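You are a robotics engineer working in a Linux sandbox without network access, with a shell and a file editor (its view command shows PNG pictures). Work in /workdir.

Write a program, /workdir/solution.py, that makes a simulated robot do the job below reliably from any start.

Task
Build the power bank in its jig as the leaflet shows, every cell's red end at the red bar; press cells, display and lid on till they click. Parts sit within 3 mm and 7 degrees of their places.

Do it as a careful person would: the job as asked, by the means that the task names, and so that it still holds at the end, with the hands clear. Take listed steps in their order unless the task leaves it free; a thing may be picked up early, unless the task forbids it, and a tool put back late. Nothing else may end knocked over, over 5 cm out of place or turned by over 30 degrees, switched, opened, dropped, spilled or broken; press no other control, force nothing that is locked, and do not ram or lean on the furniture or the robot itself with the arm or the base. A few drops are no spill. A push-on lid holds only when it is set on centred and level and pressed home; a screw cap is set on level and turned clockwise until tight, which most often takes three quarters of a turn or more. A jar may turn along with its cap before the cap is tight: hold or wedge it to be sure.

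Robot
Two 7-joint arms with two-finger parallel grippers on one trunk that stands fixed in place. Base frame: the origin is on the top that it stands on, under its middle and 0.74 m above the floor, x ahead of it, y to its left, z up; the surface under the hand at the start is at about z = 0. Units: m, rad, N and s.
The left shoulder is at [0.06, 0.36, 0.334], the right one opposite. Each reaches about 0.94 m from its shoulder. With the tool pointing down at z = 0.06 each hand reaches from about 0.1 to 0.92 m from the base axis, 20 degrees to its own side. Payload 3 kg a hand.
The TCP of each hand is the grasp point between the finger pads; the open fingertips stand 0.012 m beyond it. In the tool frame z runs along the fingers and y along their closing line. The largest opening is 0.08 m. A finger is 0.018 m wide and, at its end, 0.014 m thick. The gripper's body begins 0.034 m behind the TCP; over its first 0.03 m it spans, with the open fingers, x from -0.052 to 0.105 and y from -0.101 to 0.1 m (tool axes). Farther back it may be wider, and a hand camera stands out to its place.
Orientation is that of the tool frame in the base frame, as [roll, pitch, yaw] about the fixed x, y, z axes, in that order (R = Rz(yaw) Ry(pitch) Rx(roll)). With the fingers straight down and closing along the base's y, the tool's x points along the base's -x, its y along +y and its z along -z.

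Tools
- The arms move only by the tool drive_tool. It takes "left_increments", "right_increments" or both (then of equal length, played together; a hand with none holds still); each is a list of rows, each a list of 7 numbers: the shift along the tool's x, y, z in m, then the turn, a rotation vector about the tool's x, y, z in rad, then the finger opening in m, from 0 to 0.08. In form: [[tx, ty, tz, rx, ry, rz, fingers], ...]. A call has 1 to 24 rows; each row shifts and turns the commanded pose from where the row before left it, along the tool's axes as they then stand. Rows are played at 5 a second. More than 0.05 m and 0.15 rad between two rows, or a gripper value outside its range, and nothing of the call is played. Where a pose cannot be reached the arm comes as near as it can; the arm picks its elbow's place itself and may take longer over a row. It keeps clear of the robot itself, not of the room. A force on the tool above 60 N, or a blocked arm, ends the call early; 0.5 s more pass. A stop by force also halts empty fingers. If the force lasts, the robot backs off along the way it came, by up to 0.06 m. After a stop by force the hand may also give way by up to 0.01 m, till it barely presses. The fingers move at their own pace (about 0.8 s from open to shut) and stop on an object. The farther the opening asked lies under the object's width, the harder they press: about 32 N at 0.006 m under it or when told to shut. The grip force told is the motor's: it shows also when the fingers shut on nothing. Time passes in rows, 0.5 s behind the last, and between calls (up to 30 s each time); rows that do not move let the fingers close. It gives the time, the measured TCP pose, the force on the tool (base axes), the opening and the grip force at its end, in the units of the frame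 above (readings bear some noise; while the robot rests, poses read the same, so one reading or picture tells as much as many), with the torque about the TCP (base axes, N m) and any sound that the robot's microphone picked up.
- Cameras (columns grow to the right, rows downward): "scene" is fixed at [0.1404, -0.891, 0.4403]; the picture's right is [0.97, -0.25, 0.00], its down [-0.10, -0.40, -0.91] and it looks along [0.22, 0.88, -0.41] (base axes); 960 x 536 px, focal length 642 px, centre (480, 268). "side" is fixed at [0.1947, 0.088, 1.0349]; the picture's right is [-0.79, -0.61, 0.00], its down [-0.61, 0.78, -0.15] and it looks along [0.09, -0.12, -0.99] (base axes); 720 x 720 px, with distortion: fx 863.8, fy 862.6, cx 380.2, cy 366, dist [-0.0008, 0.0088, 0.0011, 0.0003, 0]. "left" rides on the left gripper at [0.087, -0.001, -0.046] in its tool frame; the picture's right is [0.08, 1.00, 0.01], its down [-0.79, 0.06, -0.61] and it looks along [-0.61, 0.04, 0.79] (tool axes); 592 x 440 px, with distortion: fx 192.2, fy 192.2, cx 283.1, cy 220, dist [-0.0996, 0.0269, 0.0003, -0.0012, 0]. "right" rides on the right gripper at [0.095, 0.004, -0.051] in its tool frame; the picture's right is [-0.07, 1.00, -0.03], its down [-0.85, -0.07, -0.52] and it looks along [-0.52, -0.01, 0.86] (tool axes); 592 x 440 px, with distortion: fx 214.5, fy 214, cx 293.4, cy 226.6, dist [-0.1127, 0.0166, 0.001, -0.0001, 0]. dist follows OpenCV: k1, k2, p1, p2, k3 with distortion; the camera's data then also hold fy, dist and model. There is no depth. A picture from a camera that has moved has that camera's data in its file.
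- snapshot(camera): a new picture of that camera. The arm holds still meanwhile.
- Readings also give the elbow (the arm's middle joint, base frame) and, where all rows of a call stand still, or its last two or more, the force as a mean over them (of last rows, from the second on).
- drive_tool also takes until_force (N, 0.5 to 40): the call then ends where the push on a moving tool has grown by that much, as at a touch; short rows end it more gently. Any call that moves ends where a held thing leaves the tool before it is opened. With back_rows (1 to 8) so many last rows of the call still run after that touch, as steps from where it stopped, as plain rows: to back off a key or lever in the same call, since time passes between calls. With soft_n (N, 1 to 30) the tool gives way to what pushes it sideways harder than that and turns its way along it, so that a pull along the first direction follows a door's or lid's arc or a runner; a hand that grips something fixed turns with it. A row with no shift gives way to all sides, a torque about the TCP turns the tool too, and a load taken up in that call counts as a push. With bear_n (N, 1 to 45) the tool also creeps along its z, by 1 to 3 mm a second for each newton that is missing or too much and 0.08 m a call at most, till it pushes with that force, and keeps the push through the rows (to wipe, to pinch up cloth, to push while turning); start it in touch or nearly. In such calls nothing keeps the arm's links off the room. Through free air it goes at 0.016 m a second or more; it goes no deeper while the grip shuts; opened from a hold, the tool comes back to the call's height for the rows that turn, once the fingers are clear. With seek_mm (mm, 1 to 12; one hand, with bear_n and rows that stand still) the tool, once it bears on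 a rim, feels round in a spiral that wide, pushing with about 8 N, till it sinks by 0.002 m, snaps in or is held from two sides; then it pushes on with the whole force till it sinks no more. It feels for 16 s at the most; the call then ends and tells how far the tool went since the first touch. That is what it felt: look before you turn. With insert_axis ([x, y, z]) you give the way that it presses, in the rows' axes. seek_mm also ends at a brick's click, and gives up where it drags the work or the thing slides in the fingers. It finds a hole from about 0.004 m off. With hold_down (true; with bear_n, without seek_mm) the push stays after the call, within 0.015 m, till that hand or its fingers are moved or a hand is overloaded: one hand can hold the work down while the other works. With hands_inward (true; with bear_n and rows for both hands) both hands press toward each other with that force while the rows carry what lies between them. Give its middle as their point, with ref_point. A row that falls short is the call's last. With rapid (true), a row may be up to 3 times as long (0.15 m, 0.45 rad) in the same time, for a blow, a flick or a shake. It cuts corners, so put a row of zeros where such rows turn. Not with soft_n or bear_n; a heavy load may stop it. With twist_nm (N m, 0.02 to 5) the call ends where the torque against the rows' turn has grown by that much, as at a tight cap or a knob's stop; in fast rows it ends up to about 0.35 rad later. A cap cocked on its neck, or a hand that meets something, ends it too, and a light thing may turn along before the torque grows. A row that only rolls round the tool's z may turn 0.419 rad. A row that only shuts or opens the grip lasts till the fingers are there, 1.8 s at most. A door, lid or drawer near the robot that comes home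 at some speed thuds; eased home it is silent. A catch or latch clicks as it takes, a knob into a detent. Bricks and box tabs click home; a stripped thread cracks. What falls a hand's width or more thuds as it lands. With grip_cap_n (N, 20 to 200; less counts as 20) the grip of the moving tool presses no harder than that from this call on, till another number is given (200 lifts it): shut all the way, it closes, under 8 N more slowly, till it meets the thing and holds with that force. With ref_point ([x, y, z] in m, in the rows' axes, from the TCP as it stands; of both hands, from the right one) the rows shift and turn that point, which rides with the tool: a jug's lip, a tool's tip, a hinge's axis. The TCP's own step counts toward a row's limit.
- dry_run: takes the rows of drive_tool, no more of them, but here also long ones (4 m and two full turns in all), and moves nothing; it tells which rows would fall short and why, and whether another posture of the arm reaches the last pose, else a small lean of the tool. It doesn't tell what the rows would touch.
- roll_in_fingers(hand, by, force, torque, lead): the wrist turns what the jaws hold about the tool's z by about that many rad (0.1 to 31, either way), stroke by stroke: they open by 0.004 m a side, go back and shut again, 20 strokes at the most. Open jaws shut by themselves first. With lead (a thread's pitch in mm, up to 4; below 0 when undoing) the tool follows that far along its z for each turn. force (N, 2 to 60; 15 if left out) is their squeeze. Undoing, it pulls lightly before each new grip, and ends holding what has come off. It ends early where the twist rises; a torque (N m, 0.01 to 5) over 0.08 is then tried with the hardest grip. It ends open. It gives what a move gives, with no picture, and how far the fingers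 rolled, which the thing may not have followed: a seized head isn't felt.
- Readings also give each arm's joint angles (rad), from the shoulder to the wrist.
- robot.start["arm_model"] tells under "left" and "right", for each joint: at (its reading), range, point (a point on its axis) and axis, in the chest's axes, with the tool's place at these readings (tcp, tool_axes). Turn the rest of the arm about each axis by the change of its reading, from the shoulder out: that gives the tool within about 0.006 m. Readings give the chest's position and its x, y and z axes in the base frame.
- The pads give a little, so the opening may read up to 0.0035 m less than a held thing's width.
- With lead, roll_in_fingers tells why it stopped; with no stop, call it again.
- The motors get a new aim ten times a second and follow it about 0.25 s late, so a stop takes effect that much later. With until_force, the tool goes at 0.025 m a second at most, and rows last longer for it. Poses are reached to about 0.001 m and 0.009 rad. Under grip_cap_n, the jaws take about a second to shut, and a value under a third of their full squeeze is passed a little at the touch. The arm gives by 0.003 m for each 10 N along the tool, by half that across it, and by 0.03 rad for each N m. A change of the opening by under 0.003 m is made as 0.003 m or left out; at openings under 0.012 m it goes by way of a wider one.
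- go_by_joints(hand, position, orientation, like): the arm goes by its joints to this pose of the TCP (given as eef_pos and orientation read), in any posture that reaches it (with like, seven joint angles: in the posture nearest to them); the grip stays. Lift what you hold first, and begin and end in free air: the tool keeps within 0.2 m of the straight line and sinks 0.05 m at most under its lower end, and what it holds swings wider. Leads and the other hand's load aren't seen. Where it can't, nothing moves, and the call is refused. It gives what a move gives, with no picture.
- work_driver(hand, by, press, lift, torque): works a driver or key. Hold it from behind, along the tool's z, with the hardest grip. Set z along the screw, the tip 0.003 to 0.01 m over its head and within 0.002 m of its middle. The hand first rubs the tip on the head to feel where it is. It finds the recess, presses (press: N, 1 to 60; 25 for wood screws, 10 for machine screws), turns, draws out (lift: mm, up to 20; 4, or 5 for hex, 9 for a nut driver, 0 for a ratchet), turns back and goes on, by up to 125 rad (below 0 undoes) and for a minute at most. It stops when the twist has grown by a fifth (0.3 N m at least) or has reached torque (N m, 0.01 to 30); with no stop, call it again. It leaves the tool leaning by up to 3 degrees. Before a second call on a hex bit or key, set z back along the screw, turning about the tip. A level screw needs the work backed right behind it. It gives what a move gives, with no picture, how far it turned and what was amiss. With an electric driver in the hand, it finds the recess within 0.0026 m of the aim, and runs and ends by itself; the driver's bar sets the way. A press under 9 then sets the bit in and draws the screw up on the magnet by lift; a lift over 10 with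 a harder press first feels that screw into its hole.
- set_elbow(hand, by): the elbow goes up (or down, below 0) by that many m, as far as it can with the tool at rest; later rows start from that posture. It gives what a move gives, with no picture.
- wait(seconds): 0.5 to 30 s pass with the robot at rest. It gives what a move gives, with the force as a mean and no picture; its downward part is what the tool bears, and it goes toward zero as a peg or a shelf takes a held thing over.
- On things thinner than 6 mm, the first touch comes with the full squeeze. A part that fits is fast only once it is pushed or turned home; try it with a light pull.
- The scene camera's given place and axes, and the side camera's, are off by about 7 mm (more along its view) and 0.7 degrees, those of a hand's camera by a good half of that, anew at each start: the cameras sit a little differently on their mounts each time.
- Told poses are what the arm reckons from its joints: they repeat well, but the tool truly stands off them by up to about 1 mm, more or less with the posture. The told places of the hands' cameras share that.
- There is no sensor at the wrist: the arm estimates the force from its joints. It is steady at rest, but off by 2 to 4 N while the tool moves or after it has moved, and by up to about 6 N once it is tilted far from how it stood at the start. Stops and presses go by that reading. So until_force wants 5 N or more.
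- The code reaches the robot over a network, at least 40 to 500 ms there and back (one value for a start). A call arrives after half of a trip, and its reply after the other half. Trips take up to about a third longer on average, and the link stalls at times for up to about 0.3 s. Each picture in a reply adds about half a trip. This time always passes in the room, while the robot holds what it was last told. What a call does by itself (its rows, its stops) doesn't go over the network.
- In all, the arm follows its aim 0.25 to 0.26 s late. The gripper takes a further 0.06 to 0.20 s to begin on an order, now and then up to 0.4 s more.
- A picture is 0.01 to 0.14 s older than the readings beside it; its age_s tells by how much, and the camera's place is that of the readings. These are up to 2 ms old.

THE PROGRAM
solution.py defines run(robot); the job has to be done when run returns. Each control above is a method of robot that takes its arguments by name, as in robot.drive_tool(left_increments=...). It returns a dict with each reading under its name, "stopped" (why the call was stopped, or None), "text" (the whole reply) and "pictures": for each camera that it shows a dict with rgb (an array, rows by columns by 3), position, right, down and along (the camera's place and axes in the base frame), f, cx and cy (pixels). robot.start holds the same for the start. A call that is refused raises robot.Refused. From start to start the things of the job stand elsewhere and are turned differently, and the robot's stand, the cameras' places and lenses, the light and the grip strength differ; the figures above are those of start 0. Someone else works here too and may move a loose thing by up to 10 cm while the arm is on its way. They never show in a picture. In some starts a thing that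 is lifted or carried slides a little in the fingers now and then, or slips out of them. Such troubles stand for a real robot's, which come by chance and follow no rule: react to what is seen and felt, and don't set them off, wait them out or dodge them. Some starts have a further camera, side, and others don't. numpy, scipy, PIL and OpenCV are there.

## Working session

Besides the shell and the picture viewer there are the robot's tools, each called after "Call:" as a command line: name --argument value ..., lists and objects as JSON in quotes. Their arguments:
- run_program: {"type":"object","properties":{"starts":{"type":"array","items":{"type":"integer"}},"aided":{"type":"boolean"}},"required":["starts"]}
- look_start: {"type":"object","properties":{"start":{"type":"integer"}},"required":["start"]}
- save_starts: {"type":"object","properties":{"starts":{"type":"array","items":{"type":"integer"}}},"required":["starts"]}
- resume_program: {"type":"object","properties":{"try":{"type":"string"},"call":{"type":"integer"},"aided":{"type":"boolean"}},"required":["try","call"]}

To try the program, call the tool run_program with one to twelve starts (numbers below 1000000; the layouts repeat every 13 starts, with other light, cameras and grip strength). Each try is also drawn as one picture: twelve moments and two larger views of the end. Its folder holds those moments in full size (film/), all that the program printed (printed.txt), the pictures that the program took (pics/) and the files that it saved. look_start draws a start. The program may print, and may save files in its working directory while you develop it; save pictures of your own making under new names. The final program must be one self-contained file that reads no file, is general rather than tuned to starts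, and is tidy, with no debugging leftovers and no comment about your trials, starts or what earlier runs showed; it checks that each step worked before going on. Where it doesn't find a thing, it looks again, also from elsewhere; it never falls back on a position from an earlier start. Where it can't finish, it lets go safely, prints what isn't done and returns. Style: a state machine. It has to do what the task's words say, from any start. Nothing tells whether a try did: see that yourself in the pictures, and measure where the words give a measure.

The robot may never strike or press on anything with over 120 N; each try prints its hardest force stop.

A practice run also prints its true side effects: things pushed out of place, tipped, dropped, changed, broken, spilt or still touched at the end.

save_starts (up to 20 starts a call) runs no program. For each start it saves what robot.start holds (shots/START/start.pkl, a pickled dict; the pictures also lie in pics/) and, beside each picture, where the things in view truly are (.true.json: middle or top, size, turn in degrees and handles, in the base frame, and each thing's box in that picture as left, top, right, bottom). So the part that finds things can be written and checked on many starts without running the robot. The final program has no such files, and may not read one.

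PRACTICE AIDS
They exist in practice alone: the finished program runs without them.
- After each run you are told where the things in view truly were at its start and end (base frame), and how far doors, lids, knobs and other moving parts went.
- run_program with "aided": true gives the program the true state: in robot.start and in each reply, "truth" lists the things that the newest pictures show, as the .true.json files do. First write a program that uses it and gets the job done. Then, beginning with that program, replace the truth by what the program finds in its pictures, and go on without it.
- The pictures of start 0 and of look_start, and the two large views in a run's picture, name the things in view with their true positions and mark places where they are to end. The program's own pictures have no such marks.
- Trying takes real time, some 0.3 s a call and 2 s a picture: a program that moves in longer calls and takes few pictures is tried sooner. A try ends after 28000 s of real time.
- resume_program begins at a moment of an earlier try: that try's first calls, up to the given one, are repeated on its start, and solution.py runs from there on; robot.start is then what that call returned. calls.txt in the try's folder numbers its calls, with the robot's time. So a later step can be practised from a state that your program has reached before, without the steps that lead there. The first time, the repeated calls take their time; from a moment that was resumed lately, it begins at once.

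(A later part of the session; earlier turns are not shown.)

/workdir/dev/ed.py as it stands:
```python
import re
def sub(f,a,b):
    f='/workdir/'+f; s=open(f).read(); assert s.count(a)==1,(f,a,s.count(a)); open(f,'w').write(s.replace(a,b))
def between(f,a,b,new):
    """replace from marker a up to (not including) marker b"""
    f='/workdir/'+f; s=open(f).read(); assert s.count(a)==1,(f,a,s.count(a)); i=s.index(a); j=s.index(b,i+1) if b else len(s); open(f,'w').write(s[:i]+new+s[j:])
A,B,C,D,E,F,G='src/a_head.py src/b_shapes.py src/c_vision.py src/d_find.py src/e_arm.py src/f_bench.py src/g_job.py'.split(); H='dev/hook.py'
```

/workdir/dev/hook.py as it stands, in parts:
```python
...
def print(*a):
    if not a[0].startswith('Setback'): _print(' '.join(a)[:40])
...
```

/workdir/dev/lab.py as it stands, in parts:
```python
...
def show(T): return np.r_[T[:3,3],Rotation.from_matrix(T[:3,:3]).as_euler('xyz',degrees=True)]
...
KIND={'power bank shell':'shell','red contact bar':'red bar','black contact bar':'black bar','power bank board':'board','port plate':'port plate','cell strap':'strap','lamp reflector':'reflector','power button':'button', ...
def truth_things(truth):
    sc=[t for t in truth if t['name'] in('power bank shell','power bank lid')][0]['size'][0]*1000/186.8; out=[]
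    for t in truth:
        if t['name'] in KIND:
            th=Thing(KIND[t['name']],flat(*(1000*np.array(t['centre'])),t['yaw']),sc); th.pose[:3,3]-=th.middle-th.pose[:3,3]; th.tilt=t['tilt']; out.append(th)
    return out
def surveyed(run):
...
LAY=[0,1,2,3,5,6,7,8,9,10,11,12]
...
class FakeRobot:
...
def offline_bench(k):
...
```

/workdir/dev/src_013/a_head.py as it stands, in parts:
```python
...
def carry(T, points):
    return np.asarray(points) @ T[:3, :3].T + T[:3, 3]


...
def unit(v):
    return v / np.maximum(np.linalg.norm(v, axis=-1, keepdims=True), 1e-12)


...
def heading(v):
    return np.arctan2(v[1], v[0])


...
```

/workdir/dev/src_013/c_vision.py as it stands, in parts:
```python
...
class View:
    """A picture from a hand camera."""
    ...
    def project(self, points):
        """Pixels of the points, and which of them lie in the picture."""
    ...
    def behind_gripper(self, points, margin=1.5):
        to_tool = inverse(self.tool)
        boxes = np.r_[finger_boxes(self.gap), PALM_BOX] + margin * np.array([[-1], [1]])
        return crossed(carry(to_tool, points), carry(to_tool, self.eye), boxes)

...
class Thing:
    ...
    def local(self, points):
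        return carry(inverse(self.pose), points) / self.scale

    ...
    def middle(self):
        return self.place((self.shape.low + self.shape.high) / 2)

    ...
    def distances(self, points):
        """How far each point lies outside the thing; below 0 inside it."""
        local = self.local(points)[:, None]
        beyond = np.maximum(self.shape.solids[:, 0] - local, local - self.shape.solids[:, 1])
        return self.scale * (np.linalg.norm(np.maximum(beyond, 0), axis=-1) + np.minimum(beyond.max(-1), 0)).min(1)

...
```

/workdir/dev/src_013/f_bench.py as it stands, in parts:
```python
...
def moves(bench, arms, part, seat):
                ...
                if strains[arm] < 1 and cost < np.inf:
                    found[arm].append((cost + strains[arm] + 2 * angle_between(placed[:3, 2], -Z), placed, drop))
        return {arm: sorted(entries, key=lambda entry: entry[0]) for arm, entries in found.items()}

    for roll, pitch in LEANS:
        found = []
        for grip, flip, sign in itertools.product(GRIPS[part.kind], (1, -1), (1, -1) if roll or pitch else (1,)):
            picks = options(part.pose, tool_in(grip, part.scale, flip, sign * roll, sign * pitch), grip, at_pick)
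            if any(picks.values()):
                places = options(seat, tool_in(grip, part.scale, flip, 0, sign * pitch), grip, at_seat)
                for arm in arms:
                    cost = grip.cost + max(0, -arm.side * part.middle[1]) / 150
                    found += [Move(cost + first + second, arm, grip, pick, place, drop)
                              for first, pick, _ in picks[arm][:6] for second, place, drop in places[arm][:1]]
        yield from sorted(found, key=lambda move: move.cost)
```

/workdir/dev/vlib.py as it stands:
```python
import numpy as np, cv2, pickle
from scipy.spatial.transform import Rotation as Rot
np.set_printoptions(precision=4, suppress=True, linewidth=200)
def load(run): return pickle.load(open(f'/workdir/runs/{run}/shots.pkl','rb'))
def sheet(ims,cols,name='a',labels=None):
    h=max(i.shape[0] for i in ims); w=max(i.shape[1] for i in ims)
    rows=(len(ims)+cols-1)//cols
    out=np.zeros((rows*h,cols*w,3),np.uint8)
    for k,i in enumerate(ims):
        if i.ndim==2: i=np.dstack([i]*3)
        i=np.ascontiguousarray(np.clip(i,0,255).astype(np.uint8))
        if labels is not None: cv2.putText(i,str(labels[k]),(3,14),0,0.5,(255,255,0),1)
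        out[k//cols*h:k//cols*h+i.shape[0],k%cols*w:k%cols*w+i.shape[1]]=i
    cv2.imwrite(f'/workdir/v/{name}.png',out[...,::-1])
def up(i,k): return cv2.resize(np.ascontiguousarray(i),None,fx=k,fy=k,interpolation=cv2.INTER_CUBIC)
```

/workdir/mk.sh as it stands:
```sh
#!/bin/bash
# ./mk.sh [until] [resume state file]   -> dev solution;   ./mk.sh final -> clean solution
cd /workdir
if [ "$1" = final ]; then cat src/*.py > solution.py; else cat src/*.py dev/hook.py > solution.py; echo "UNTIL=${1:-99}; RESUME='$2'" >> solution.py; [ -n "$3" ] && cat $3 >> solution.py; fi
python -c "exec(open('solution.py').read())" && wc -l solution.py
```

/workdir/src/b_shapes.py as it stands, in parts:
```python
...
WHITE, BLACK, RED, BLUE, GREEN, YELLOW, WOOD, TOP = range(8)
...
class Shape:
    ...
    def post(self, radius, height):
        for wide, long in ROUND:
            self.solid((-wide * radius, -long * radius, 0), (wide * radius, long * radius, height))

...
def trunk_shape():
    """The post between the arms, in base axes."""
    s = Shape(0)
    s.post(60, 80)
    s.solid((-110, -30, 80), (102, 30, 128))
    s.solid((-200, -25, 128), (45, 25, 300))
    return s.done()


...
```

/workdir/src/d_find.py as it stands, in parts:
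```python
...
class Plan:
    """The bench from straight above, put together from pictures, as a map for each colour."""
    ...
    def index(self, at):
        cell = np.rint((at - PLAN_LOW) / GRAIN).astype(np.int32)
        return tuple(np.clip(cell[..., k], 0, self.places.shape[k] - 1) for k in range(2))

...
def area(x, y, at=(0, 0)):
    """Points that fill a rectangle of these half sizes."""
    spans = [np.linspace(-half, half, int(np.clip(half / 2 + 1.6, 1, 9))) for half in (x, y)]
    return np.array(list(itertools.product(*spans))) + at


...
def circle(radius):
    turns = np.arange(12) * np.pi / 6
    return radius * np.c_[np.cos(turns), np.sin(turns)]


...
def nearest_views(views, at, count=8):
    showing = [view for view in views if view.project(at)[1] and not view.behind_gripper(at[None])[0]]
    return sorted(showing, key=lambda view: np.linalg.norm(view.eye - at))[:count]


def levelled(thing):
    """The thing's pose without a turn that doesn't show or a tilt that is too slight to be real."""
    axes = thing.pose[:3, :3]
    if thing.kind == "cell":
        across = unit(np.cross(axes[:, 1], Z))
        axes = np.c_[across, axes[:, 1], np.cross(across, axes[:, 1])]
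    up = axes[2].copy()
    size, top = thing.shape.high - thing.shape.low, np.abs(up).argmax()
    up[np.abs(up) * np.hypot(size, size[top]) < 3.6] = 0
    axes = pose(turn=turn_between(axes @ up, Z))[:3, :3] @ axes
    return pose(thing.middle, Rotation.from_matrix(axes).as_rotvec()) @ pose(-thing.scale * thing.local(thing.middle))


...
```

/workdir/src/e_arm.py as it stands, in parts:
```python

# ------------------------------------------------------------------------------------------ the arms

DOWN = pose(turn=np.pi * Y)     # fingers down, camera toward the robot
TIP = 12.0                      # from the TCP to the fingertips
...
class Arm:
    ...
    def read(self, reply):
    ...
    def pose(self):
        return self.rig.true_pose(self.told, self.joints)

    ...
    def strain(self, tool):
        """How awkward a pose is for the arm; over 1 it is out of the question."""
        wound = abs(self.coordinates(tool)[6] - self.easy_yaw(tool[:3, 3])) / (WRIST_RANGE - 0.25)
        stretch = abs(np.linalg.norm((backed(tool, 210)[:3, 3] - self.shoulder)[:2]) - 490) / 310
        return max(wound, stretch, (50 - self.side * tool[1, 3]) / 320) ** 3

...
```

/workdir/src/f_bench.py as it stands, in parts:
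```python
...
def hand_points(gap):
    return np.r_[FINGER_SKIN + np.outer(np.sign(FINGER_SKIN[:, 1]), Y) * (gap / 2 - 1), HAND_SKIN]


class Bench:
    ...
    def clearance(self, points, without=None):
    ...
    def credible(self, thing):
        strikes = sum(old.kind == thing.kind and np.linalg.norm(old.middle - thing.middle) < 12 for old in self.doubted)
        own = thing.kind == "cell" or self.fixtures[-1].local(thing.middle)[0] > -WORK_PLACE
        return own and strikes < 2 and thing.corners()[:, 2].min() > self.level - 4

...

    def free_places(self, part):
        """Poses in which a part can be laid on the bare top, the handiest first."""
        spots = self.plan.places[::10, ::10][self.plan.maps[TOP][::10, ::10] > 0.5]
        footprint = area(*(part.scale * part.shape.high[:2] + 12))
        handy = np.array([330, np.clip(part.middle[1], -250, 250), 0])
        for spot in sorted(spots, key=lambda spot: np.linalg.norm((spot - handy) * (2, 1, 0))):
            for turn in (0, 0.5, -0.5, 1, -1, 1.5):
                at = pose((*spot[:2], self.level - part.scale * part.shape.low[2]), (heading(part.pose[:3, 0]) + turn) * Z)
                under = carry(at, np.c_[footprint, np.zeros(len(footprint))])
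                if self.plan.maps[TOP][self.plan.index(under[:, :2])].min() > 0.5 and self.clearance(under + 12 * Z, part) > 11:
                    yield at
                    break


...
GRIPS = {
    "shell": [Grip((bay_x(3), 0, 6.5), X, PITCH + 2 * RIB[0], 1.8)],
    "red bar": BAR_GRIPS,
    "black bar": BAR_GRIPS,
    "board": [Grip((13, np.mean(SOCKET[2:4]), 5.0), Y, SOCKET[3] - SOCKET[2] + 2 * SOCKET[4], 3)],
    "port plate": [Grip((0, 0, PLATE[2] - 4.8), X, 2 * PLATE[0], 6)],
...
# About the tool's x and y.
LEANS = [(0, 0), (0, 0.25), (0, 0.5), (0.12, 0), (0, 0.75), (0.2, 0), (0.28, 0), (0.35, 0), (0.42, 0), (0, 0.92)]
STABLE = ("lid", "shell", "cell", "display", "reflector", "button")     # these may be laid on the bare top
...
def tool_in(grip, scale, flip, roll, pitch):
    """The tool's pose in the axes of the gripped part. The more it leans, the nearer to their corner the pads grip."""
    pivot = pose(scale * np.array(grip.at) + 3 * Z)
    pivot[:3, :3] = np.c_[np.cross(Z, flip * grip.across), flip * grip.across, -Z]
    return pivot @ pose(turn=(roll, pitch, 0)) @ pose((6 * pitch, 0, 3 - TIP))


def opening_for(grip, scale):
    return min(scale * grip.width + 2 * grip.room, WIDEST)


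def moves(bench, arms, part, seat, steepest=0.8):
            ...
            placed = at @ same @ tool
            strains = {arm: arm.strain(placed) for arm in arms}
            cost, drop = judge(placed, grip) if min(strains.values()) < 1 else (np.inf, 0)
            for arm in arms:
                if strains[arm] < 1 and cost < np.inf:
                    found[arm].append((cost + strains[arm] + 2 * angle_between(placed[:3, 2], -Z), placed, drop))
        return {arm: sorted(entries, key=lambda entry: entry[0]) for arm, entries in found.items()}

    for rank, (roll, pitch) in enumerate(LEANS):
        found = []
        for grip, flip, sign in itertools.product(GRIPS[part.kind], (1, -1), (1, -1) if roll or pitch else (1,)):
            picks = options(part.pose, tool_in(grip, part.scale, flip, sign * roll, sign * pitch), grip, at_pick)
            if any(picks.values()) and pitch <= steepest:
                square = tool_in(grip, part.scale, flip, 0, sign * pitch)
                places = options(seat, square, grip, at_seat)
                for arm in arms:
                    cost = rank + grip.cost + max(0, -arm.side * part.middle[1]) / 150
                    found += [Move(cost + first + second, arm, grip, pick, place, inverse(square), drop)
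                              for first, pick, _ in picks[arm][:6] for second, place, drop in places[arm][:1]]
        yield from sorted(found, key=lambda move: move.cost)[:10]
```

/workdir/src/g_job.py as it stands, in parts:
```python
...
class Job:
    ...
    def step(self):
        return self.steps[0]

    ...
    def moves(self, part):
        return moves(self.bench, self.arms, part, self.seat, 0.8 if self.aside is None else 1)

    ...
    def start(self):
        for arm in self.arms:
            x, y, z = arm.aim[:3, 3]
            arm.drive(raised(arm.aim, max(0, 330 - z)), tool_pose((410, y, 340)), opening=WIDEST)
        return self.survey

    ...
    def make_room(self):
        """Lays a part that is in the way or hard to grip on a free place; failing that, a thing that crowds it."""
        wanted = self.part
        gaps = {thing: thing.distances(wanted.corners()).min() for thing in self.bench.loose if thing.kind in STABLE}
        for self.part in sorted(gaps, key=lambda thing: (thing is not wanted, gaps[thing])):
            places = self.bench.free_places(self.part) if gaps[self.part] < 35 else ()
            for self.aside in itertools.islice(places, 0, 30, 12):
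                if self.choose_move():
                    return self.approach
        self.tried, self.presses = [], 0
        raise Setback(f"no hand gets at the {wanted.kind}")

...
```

```bash
cat /tmp/bash_jobs.1000/7a6682acaccc/std*
```

```text
real	13m48.408s
user	13m24.691s
sys	0m2.301s
0 [ 9.    0.    8.79 -9.    0.    8.79 52.    0.   54.79]
0.25 [  6.52   0.     7.02 -10.92   0.    11.48  59.57   0.    40.96]
0.5 [  3.83   0.     6.28 -11.97   0.    14.91  63.62   0.    26.03]
0.92 [ -0.28   0.     7.2  -11.18   0.    21.52  62.37   0.     0.86]
-0.25 [10.92  0.   11.48 -6.52  0.    7.02 41.2   0.   66.69]
0 ['lid:inway', 'cell:3.2', 'cell:3.8', 'display:NONE [ 344. -456.    4.]', 'lid:stage 0.6']
1 ['cell:2.2', 'cell:2.6', 'strap:NONE [ 310. -382.    7.]', 'reflector:5.1']
2 ['cell:5.5', 'display:stage 5.5', 'lid:stage 0.7']
3 ['cell:2.2', 'cell:2.2', 'cell:3.2', 'cell:3.8', 'display:2.0', 'lid:3.3']
5 ['cell:2.4', 'cell:3.2', 'cell:6.0']
6 ['cell:4.1', 'display:NONE [131. -55.  -5.]', 'button:stage 14.8']
7 ['cell:2.1', 'cell:2.2', 'cell:3.4', 'display:3.3']
8 ['display:inway', 'red bar:9.9', 'display:NONE [ 330. -450.  -11.]']
9 ['shell:2.4', 'cell:3.2', 'display:stage 3.9', 'reflector:NONE [ 401. -340.    2.]']
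10 ['cell:2.3', 'cell:stage 2.4', 'display:2.4']
11 ['red bar:3.5', 'cell:3.4']
12 ['cell:3.2', 'button:2.6']
```

```bash
cd /workdir/dev && cp t9.py t11.py && cat > t9.py <<'E'
exec(open('lab.py').read())
for k in LAY:
    b,arms=offline_bench(k); S=load(f'005_start{k}'); T=truth_things(max((s['truth'] for s in S),key=lambda tr:sum(t['name'] in KIND for t in tr)))
    d=lambda a,L:min([np.linalg.norm(a.middle-x.middle) for x in L if x.kind==a.kind],default=999)
    print(k,'false',[(t.kind,t.middle.round(),b.jig.local(t.middle).round()) for t in b.loose if d(t,T)>3],'missed',[(t.kind,t.middle.round()) for t in T if d(t,b.loose)>3])
    if k in(1,6):
        t=[x for x in b.loose if x.kind=={1:'strap',6:'display'}[k]][0]; print(show(t.pose))
        for g in GRIPS[t.kind][:2]:
            for flip in(1,-1):
                for p in(0,.25,-.25,.5):
                    T=t.pose@tool_in(g,t.scale,flip,0,p); P=carry(T,hand_points(opening_for(g,t.scale)))
                    print('  ',g.across,flip,p,[round(a.strain(T),1) for a in arms],[(x.kind,round(x.distances(P).min(),1),hand_points(20)[x.distances(P).argmin()].round()) for x in b.fixtures+b.parts if x is not t and x.distances(P).min()<1])
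E
python t9.py | sed 's/np.float64//g; s/array//g'
```

```text
0 false [] missed []
1 false [] missed []
[ 311.16 -381.59    6.93  -90.     -0.     93.83]
   [0. 1. 0.] 1 0 [(2.9), (2.5)] [('foot', (-47.6), ([ -39.,  -65., -235.]))]
   [0. 1. 0.] 1 0.25 [(3.1), (2.5)] [('foot', (-46.1), ([  26.,  -65., -235.])), ('port plate', (0.1), ([  0.,   0., -50.]))]
   [0. 1. 0.] 1 -0.25 [(2.0), (2.5)] [('foot', (-23.9), ([ -65.,  -65., -209.])), ('port plate', (-0.2), ([-26.,   7., -44.]))]
   [0. 1. 0.] 1 0.5 [(2.3), (2.4)] [('foot', (-36.9), ([  65.,  -65., -222.])), ('port plate', (-0.6), ([  0.,   0., -57.]))]
   [0. 1. 0.] -1 0 [(2.9), (2.5)] [('foot', (-47.6), ([  39.,   65., -235.])), ('jig', (-1.8), ([114.,   0., -31.])), ('port plate', (-1.1), ([ 13.,   0., -50.]))]
   [0. 1. 0.] -1 0.25 [(2.0), (2.5)] [('foot', (-23.9), ([  65.,   26., -209.])), ('port plate', (-0.2), ([ 26.,  -7., -44.]))]
   [0. 1. 0.] -1 -0.25 [(3.1), (2.5)] [('foot', (-46.1), ([ -26.,   65., -235.])), ('jig', (-1.4), ([114.,   0., -64.])), ('port plate', (-0.3), ([ 40.,  12., -61.]))]
   [0. 1. 0.] -1 0.5 [(1.3), (2.5)] []
   [0. 1. 0.] 1 0 [(2.9), (2.5)] [('foot', (-49.4), ([ -39.,  -65., -235.]))]
   [0. 1. 0.] 1 0.25 [(3.1), (2.5)] [('foot', (-45.9), ([  26.,  -65., -235.])), ('port plate', (-0.8), ([  0.,   0., -50.]))]
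   [0. 1. 0.] 1 -0.25 [(2.0), (2.5)] [('foot', (-23.8), ([ -65.,  -65., -209.])), ('port plate', (-0.5), ([-26.,  -7., -44.]))]
   [0. 1. 0.] 1 0.5 [(2.3), (2.4)] [('foot', (-37.0), ([  65.,  -65., -222.])), ('port plate', (-0.8), ([-20.,   7., -65.]))]
   [0. 1. 0.] -1 0 [(2.9), (2.5)] [('foot', (-49.4), ([  39.,   65., -235.])), ('jig', (-2.1), ([114.,   0., -31.])), ('port plate', (0.7), ([ 13.,  12., -50.]))]
   [0. 1. 0.] -1 0.25 [(2.0), (2.5)] [('foot', (-23.8), ([  65.,   26., -209.])), ('port plate', (-0.5), ([ 26.,   7., -44.]))]
   [0. 1. 0.] -1 -0.25 [(3.1), (2.5)] [('foot', (-45.9), ([ -26.,   65., -235.])), ('jig', (-1.2), ([114., -12., -64.])), ('port plate', (-0.8), ([  0.,   0., -50.]))]
   [0. 1. 0.] -1 0.5 [(1.3), (2.5)] []
2 false [] missed []
3 false [] missed []
5 false [] missed []
6 false [] missed []
[130.54 -54.58  -9.78   0.    -0.    84.58]
   [0. 1. 0.] 1 0 [(0.2), (1.0)] [('trunk', (-19.2), ([-34., 105., -90.]))]
   [0. 1. 0.] 1 0.25 [(0.1), (1.0)] [('trunk', (-23.9), ([ -20.,  105., -102.]))]
   [0. 1. 0.] 1 -0.25 [(0.4), (1.0)] [('trunk', (-12.5), ([-26., 103., -33.]))]
   [0. 1. 0.] 1 0.5 [(0.0), (1.0)] [('trunk', (-23.1), ([   7.,  105., -102.]))]
   [0. 1. 0.] -1 0 [(0.9), (0.0)] [('trunk', (-19.2), ([  34., -105.,  -90.]))]
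   [0. 1. 0.] -1 0.25 [(0.9), (0.0)] [('trunk', (-12.5), ([  26., -103.,  -33.]))]
   [0. 1. 0.] -1 -0.25 [(0.9), (0.1)] [('trunk', (-23.9), ([  20., -105., -102.]))]
   [0. 1. 0.] -1 0.5 [(0.9), (0.0)] [('trunk', (-2.4), ([  26., -103.,  -33.]))]
   [1. 0. 0.] 1 0 [(0.6), (0.5)] [('trunk', (-21.1), ([114.,  23., -31.]))]
   [1. 0. 0.] 1 0.25 [(0.6), (0.5)] [('trunk', (-10.8), ([114.,  23., -31.]))]
   [1. 0. 0.] 1 -0.25 [(0.6), (0.5)] [('trunk', (-22.6), ([114.,  23., -75.]))]
   [1. 0. 0.] 1 0.5 [(0.6), (0.5)] [('trunk', (-6.2), ([114.,  23., -31.]))]
   [1. 0. 0.] -1 0 [(0.2), (0.1)] [('trunk', (-14.5), ([ -48.,  -48., -105.]))]
   [1. 0. 0.] -1 0.25 [(0.2), (0.1)] [('trunk', (-22.0), ([ -65.,  -39., -287.]))]
   [1. 0. 0.] -1 -0.25 [(0.2), (0.1)] [('trunk', (-1.3), ([-52., -28., -68.]))]
   [1. 0. 0.] -1 0.5 [(0.2), (0.1)] [('trunk', (-24.9), ([ -26.,  -39., -300.]))]
7 false [] missed []
8 false [('display', ([ 277., -168.,    4.]), ([ 96., -34.,  -0.]))] missed []
9 false [] missed []
10 false [] missed []
11 false [] missed []
12 false [] missed []
```

```bash
cd /workdir/dev && cat > t9.py <<'E'
exec(open('lab.py').read())
import json
for k in range(20):
    T={t['name']:t for f in glob.glob(f'../shots/{k}/pics/*.true.json') for t in json.load(open(f))['things']}
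    print(k,[(n,t['tilt'],t['foot_top_z']) for n,t in T.items() if t['tilt']>4 and n!='round cell'])
def crop(v,p,mm,n=420,pts=()):
    c=v.project(np.array(p,float))[0]; r=v.focus[0]*mm/np.linalg.norm(v.eye-p); kk=n/(2*r)
    im=cv2.warpAffine(v.raw,np.array([[kk,0,n/2-kk*c[0]],[0,kk,n/2-kk*c[1]]]),(n,n),flags=cv2.INTER_CUBIC)
    im=np.clip(im*(240/np.percentile(im,99)),0,255).astype(np.uint8)
    for q in pts: cv2.circle(im,tuple(np.round((v.project(q)[0]-c)*kk+n/2).astype(int)),1,(255,0,0),-1)
    return im
ims=[]
V,rigs,P,T=surveyed('005_start1'); p=np.array([311,-382,7.])
ims+=[crop(v,p,90) for v in nearest_views(V,p,3)]
tr=Thing('trunk',np.eye(4),1); pts=np.concatenate([np.array(list(itertools.product(*zip(*s)))) for s in tr.shape.solids])
C=[v for v in V if v.project(np.array([0,0,60.]))[1] and not v.behind_gripper(np.array([[0,0,60.]]))[0]]
C.sort(key=lambda v:abs(unit(v.eye-60*Z)[2])); ims+=[crop(v,(0,0,70),190,pts=pts) for v in C[:1]]
for k in range(20):
    s=pickle.load(open(f'../shots/{k}/start.pkl','rb')); a=Arm(FakeRobot(k),'left'); v=View(s['pictures']['scene'],a.rig,a.joints,80)
    if v.project(60*Z)[1] and abs(v.eye[0])<250 and len(ims)<6: ims.append(crop(v,(0,0,90),150,pts=pts))
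sheet(ims,3)
E
python t9.py | grep -v '\[\]'; cat >> lab.py <<'E'
def crop(v,p,mm,n=420,pts=()):
    p=np.array(p,float); c=v.project(p)[0]; r=v.focus[0]*mm/np.linalg.norm(v.eye-p); kk=n/(2*r)
    im=cv2.warpAffine(v.raw,np.array([[kk,0,n/2-kk*c[0]],[0,kk,n/2-kk*c[1]]]),(n,n),flags=cv2.INTER_CUBIC)
    im=np.clip(im*(240/max(1,np.percentile(im,99))),0,255).astype(np.uint8)
    for q in pts: cv2.circle(im,tuple(np.round((v.project(q)[0]-c)*kk+n/2).astype(int)),1,(255,0,0),-1)
    return im
E
```

```text
1 [('power bank lid', 8, [-0.005, 0.036])]
3 [('charge display', 18, [-0.007, 0.007])]
6 [('power bank lid', 5, [-0.01, 0.032])]
9 [('power bank lid', 8, [-0.003, 0.036])]
14 [('power bank lid', 8, [-0.005, 0.036])]
16 [('charge display', 18, [-0.007, 0.007])]
19 [('power bank lid', 5, [-0.01, 0.032])]
```

View /workdir/v/a.png

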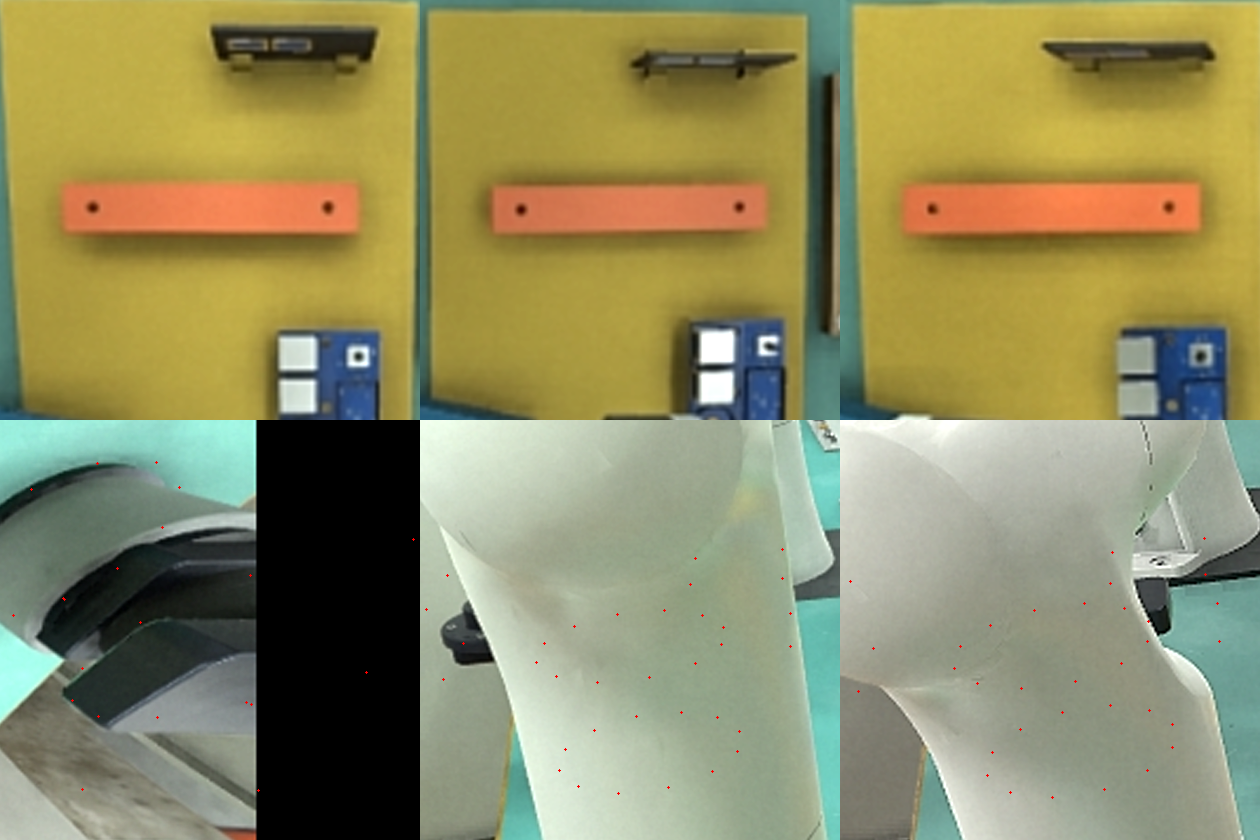

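```bash
cd /workdir && python - <<'E'
exec(open('dev/ed.py').read())
sub(D,"    up[np.abs(up) * np.hypot(size, size[top]) < 3.6] = 0\n","    up[(np.abs(up) * np.hypot(size, size[top]) < 3.6) & (np.arange(3) != top)] = 0\n")
sub(B,"    s.post(60, 80)\n","    s.post(58, 12)\n    s.post(53, 80)\n")
sub(F,"        return own and strikes < 2 and","        apart = all(other.distances(thing.middle[None])[0] > 0.5 for other in self.parts)\n        return own and apart and strikes < 2 and")
sub(F,"LEANS = [(0, 0), (0, 0.25), (0, 0.5), (0.12, 0), (0, 0.75), (0.2, 0), (0.28, 0), (0.35, 0), (0.42, 0), (0, 0.92)]","LEANS = [(0, 0), (0, 0.2), (0, 0.35), (0, 0.5), (0.12, 0), (0, 0.62), (0, 0.75), (0.2, 0), (0.28, 0), (0.35, 0),\n         (0.42, 0), (0, 0.88), (0, 0.92)]")
E
./mk.sh; cd dev; sed -i 's/^for k in LAY: plan_all(k)/for k in (6,2,10): plan_all(k)/' t11.py; python t11.py | tail -3
```

```text
1932 solution.py
6 ['cell:4.1', 'display:stage 5.6', 'button:stage 17.8']
2 ['cell:5.5', 'display:3.6', 'lid:stage 0.7']
10 ['cell:2.3', 'cell:stage 2.4', 'display:2.2']
```

```bash
cd /workdir && python - <<'E'
exec(open('dev/ed.py').read())
between(F,"    def free_places(self, part):","\n\n# ------",'''    def free_places(self, part, suits=bool):
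        """Poses, well apart, in which a part can be laid on the bare top and then suits, the handiest first."""
        bare = self.plan.maps[TOP] > 0.5
        footprint = area(*(part.scale * part.shape.high[:2] + 20))
        handy, given = np.array([330, np.clip(part.middle[1], -250, 250), 0]), [part.middle]
        for spot in sorted(self.plan.places[::10, ::10][bare[::10, ::10]], key=lambda spot: np.linalg.norm((spot - handy) * (2, 1, 0))):
            for turn in (0, 0.7, -0.7, 1.4, -1.4) if np.linalg.norm(given - spot, axis=1).min() > part.radius + 35 else ():
                at = pose((*spot[:2], self.level - part.scale * part.shape.low[2]), (heading(part.pose[:3, 0]) + turn) * Z)
                under = carry(at, np.c_[footprint, np.zeros(len(footprint))])
                if bare[self.plan.index(under[:, :2])].all() and self.clearance(under + 9 * Z, part) > 8 and suits(part.at(at)):
                    given.append(spot)
                    yield at
                    break
''')
sub(G,'''        wanted = self.part
        gaps''','''        wanted, seat = self.part, self.seat

        def suits(thing):
            return thing.kind != self.step.kind or any(moves(self.bench, self.arms, thing, seat, 0.4))

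        gaps''')
sub(G,'''            places = self.bench.free_places(self.part) if gaps[self.part] < 35 else ()
            for self.aside in itertools.islice(places, 0, 30, 12):
''','''            for self.aside in itertools.islice(self.bench.free_places(self.part, suits), 3 * int(gaps[self.part] < 35)):
''')
sub(F,'''    for rank, (roll, pitch) in enumerate(LEANS):
''','''    for rank, (roll, pitch) in enumerate(itertools.takewhile(lambda lean: lean[1] <= steepest, LEANS)):
''')
sub(F,"            if any(picks.values()) and pitch <= steepest:","            if any(picks.values()):")
E
./mk.sh; cd dev; cat > t9.py <<'E'
exec(open('lab.py').read())
for k,kind in((0,'lid'),(2,'lid'),(8,'lid'),(9,'lid'),(6,'button'),(6,'display')):
    b,arms=offline_bench(k); V,rigs,P,T=surveyed(f'005_start{k}'); b.plan=Plan(V,6); t=[x for x in b.loose if x.kind==kind][0]; t0=time.time()
    print(k,kind,show(t.pose).round(),[show(p)[[0,1,5]].round() for p in itertools.islice(b.free_places(t),3)],round(time.time()-t0,1))
E
python t9.py
```

```text
1936 solution.py
0 lid [ 282.  -72.    7.    0.    0. -166.] [array([ 122., -140.,  -86.]), array([122.,  52., 114.]), array([ 218., -492., -166.])] 0.2
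2 lid [ 318. -307.   -1.    0.   -1.   62.] [array([ 458., -364.,   22.]), array([154., -12.,  62.]), array([ 106., -156.,  -18.])] 0.1
8 lid [ 260. -411.   -2.   -0.   -0.  -57.] [array([ 170., -140.,  -97.]), array([ 490., -476.,   23.]), array([ 602., -348.,  -97.])] 0.1
9 lid [ 460. -283.    3.    8.   -0.   10.] [array([ 298., -380.,  -30.]), array([ 106., -172.,   10.]), array([538., 356.,  91.])] 0.2
6 button [ 159. -400.  -10.    0.    0.   10.] [array([ 298., -364.,   90.]), array([ 282., -412.,   10.]), array([ 250., -364.,   10.])] 0.0
6 display [131. -55. -10.   0.  -0.  85.] [array([202., -28., 165.]), array([202.,  36.,  85.]), array([186., -92.,  85.])] 0.0
```

```bash
cd /workdir && python - <<'E'
exec(open('dev/ed.py').read())
sub(F,"footprint = area(*(part.scale * part.shape.high[:2] + 20))","footprint = area(*np.maximum(part.scale * part.shape.high[:2] + 8, 28))")
sub(F,"> part.radius + 35 else ()","> 60 else ()")
sub(G,"3 * int(gaps[self.part] < 35))","5 * int(gaps[self.part] < 35))")
E
./mk.sh; cd dev; python t9.py | head -4
```

```text
1936 solution.py
0 lid [ 282.  -72.    7.    0.    0. -166.] [array([138., -76., -86.]), array([ 138., -140.,  -86.]), array([138.,  36., 114.])] 0.1
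2 lid [ 318. -307.   -1.    0.   -1.   62.] [array([ 442., -364.,   22.]), array([ 170., -108.,   62.]), array([ 506., -332.,   22.])] 0.1
8 lid [ 260. -411.   -2.   -0.   -0.  -57.] [array([186., -92., -97.]), array([ 458., -492.,  -17.]), array([ 138., -140.,  -97.])] 0.1
9 lid [ 460. -283.    3.    8.   -0.   10.] [array([ 330., -380.,  -30.]), array([ 266., -364.,   10.]), array([ 282., -428.,   10.])] 0.0
```

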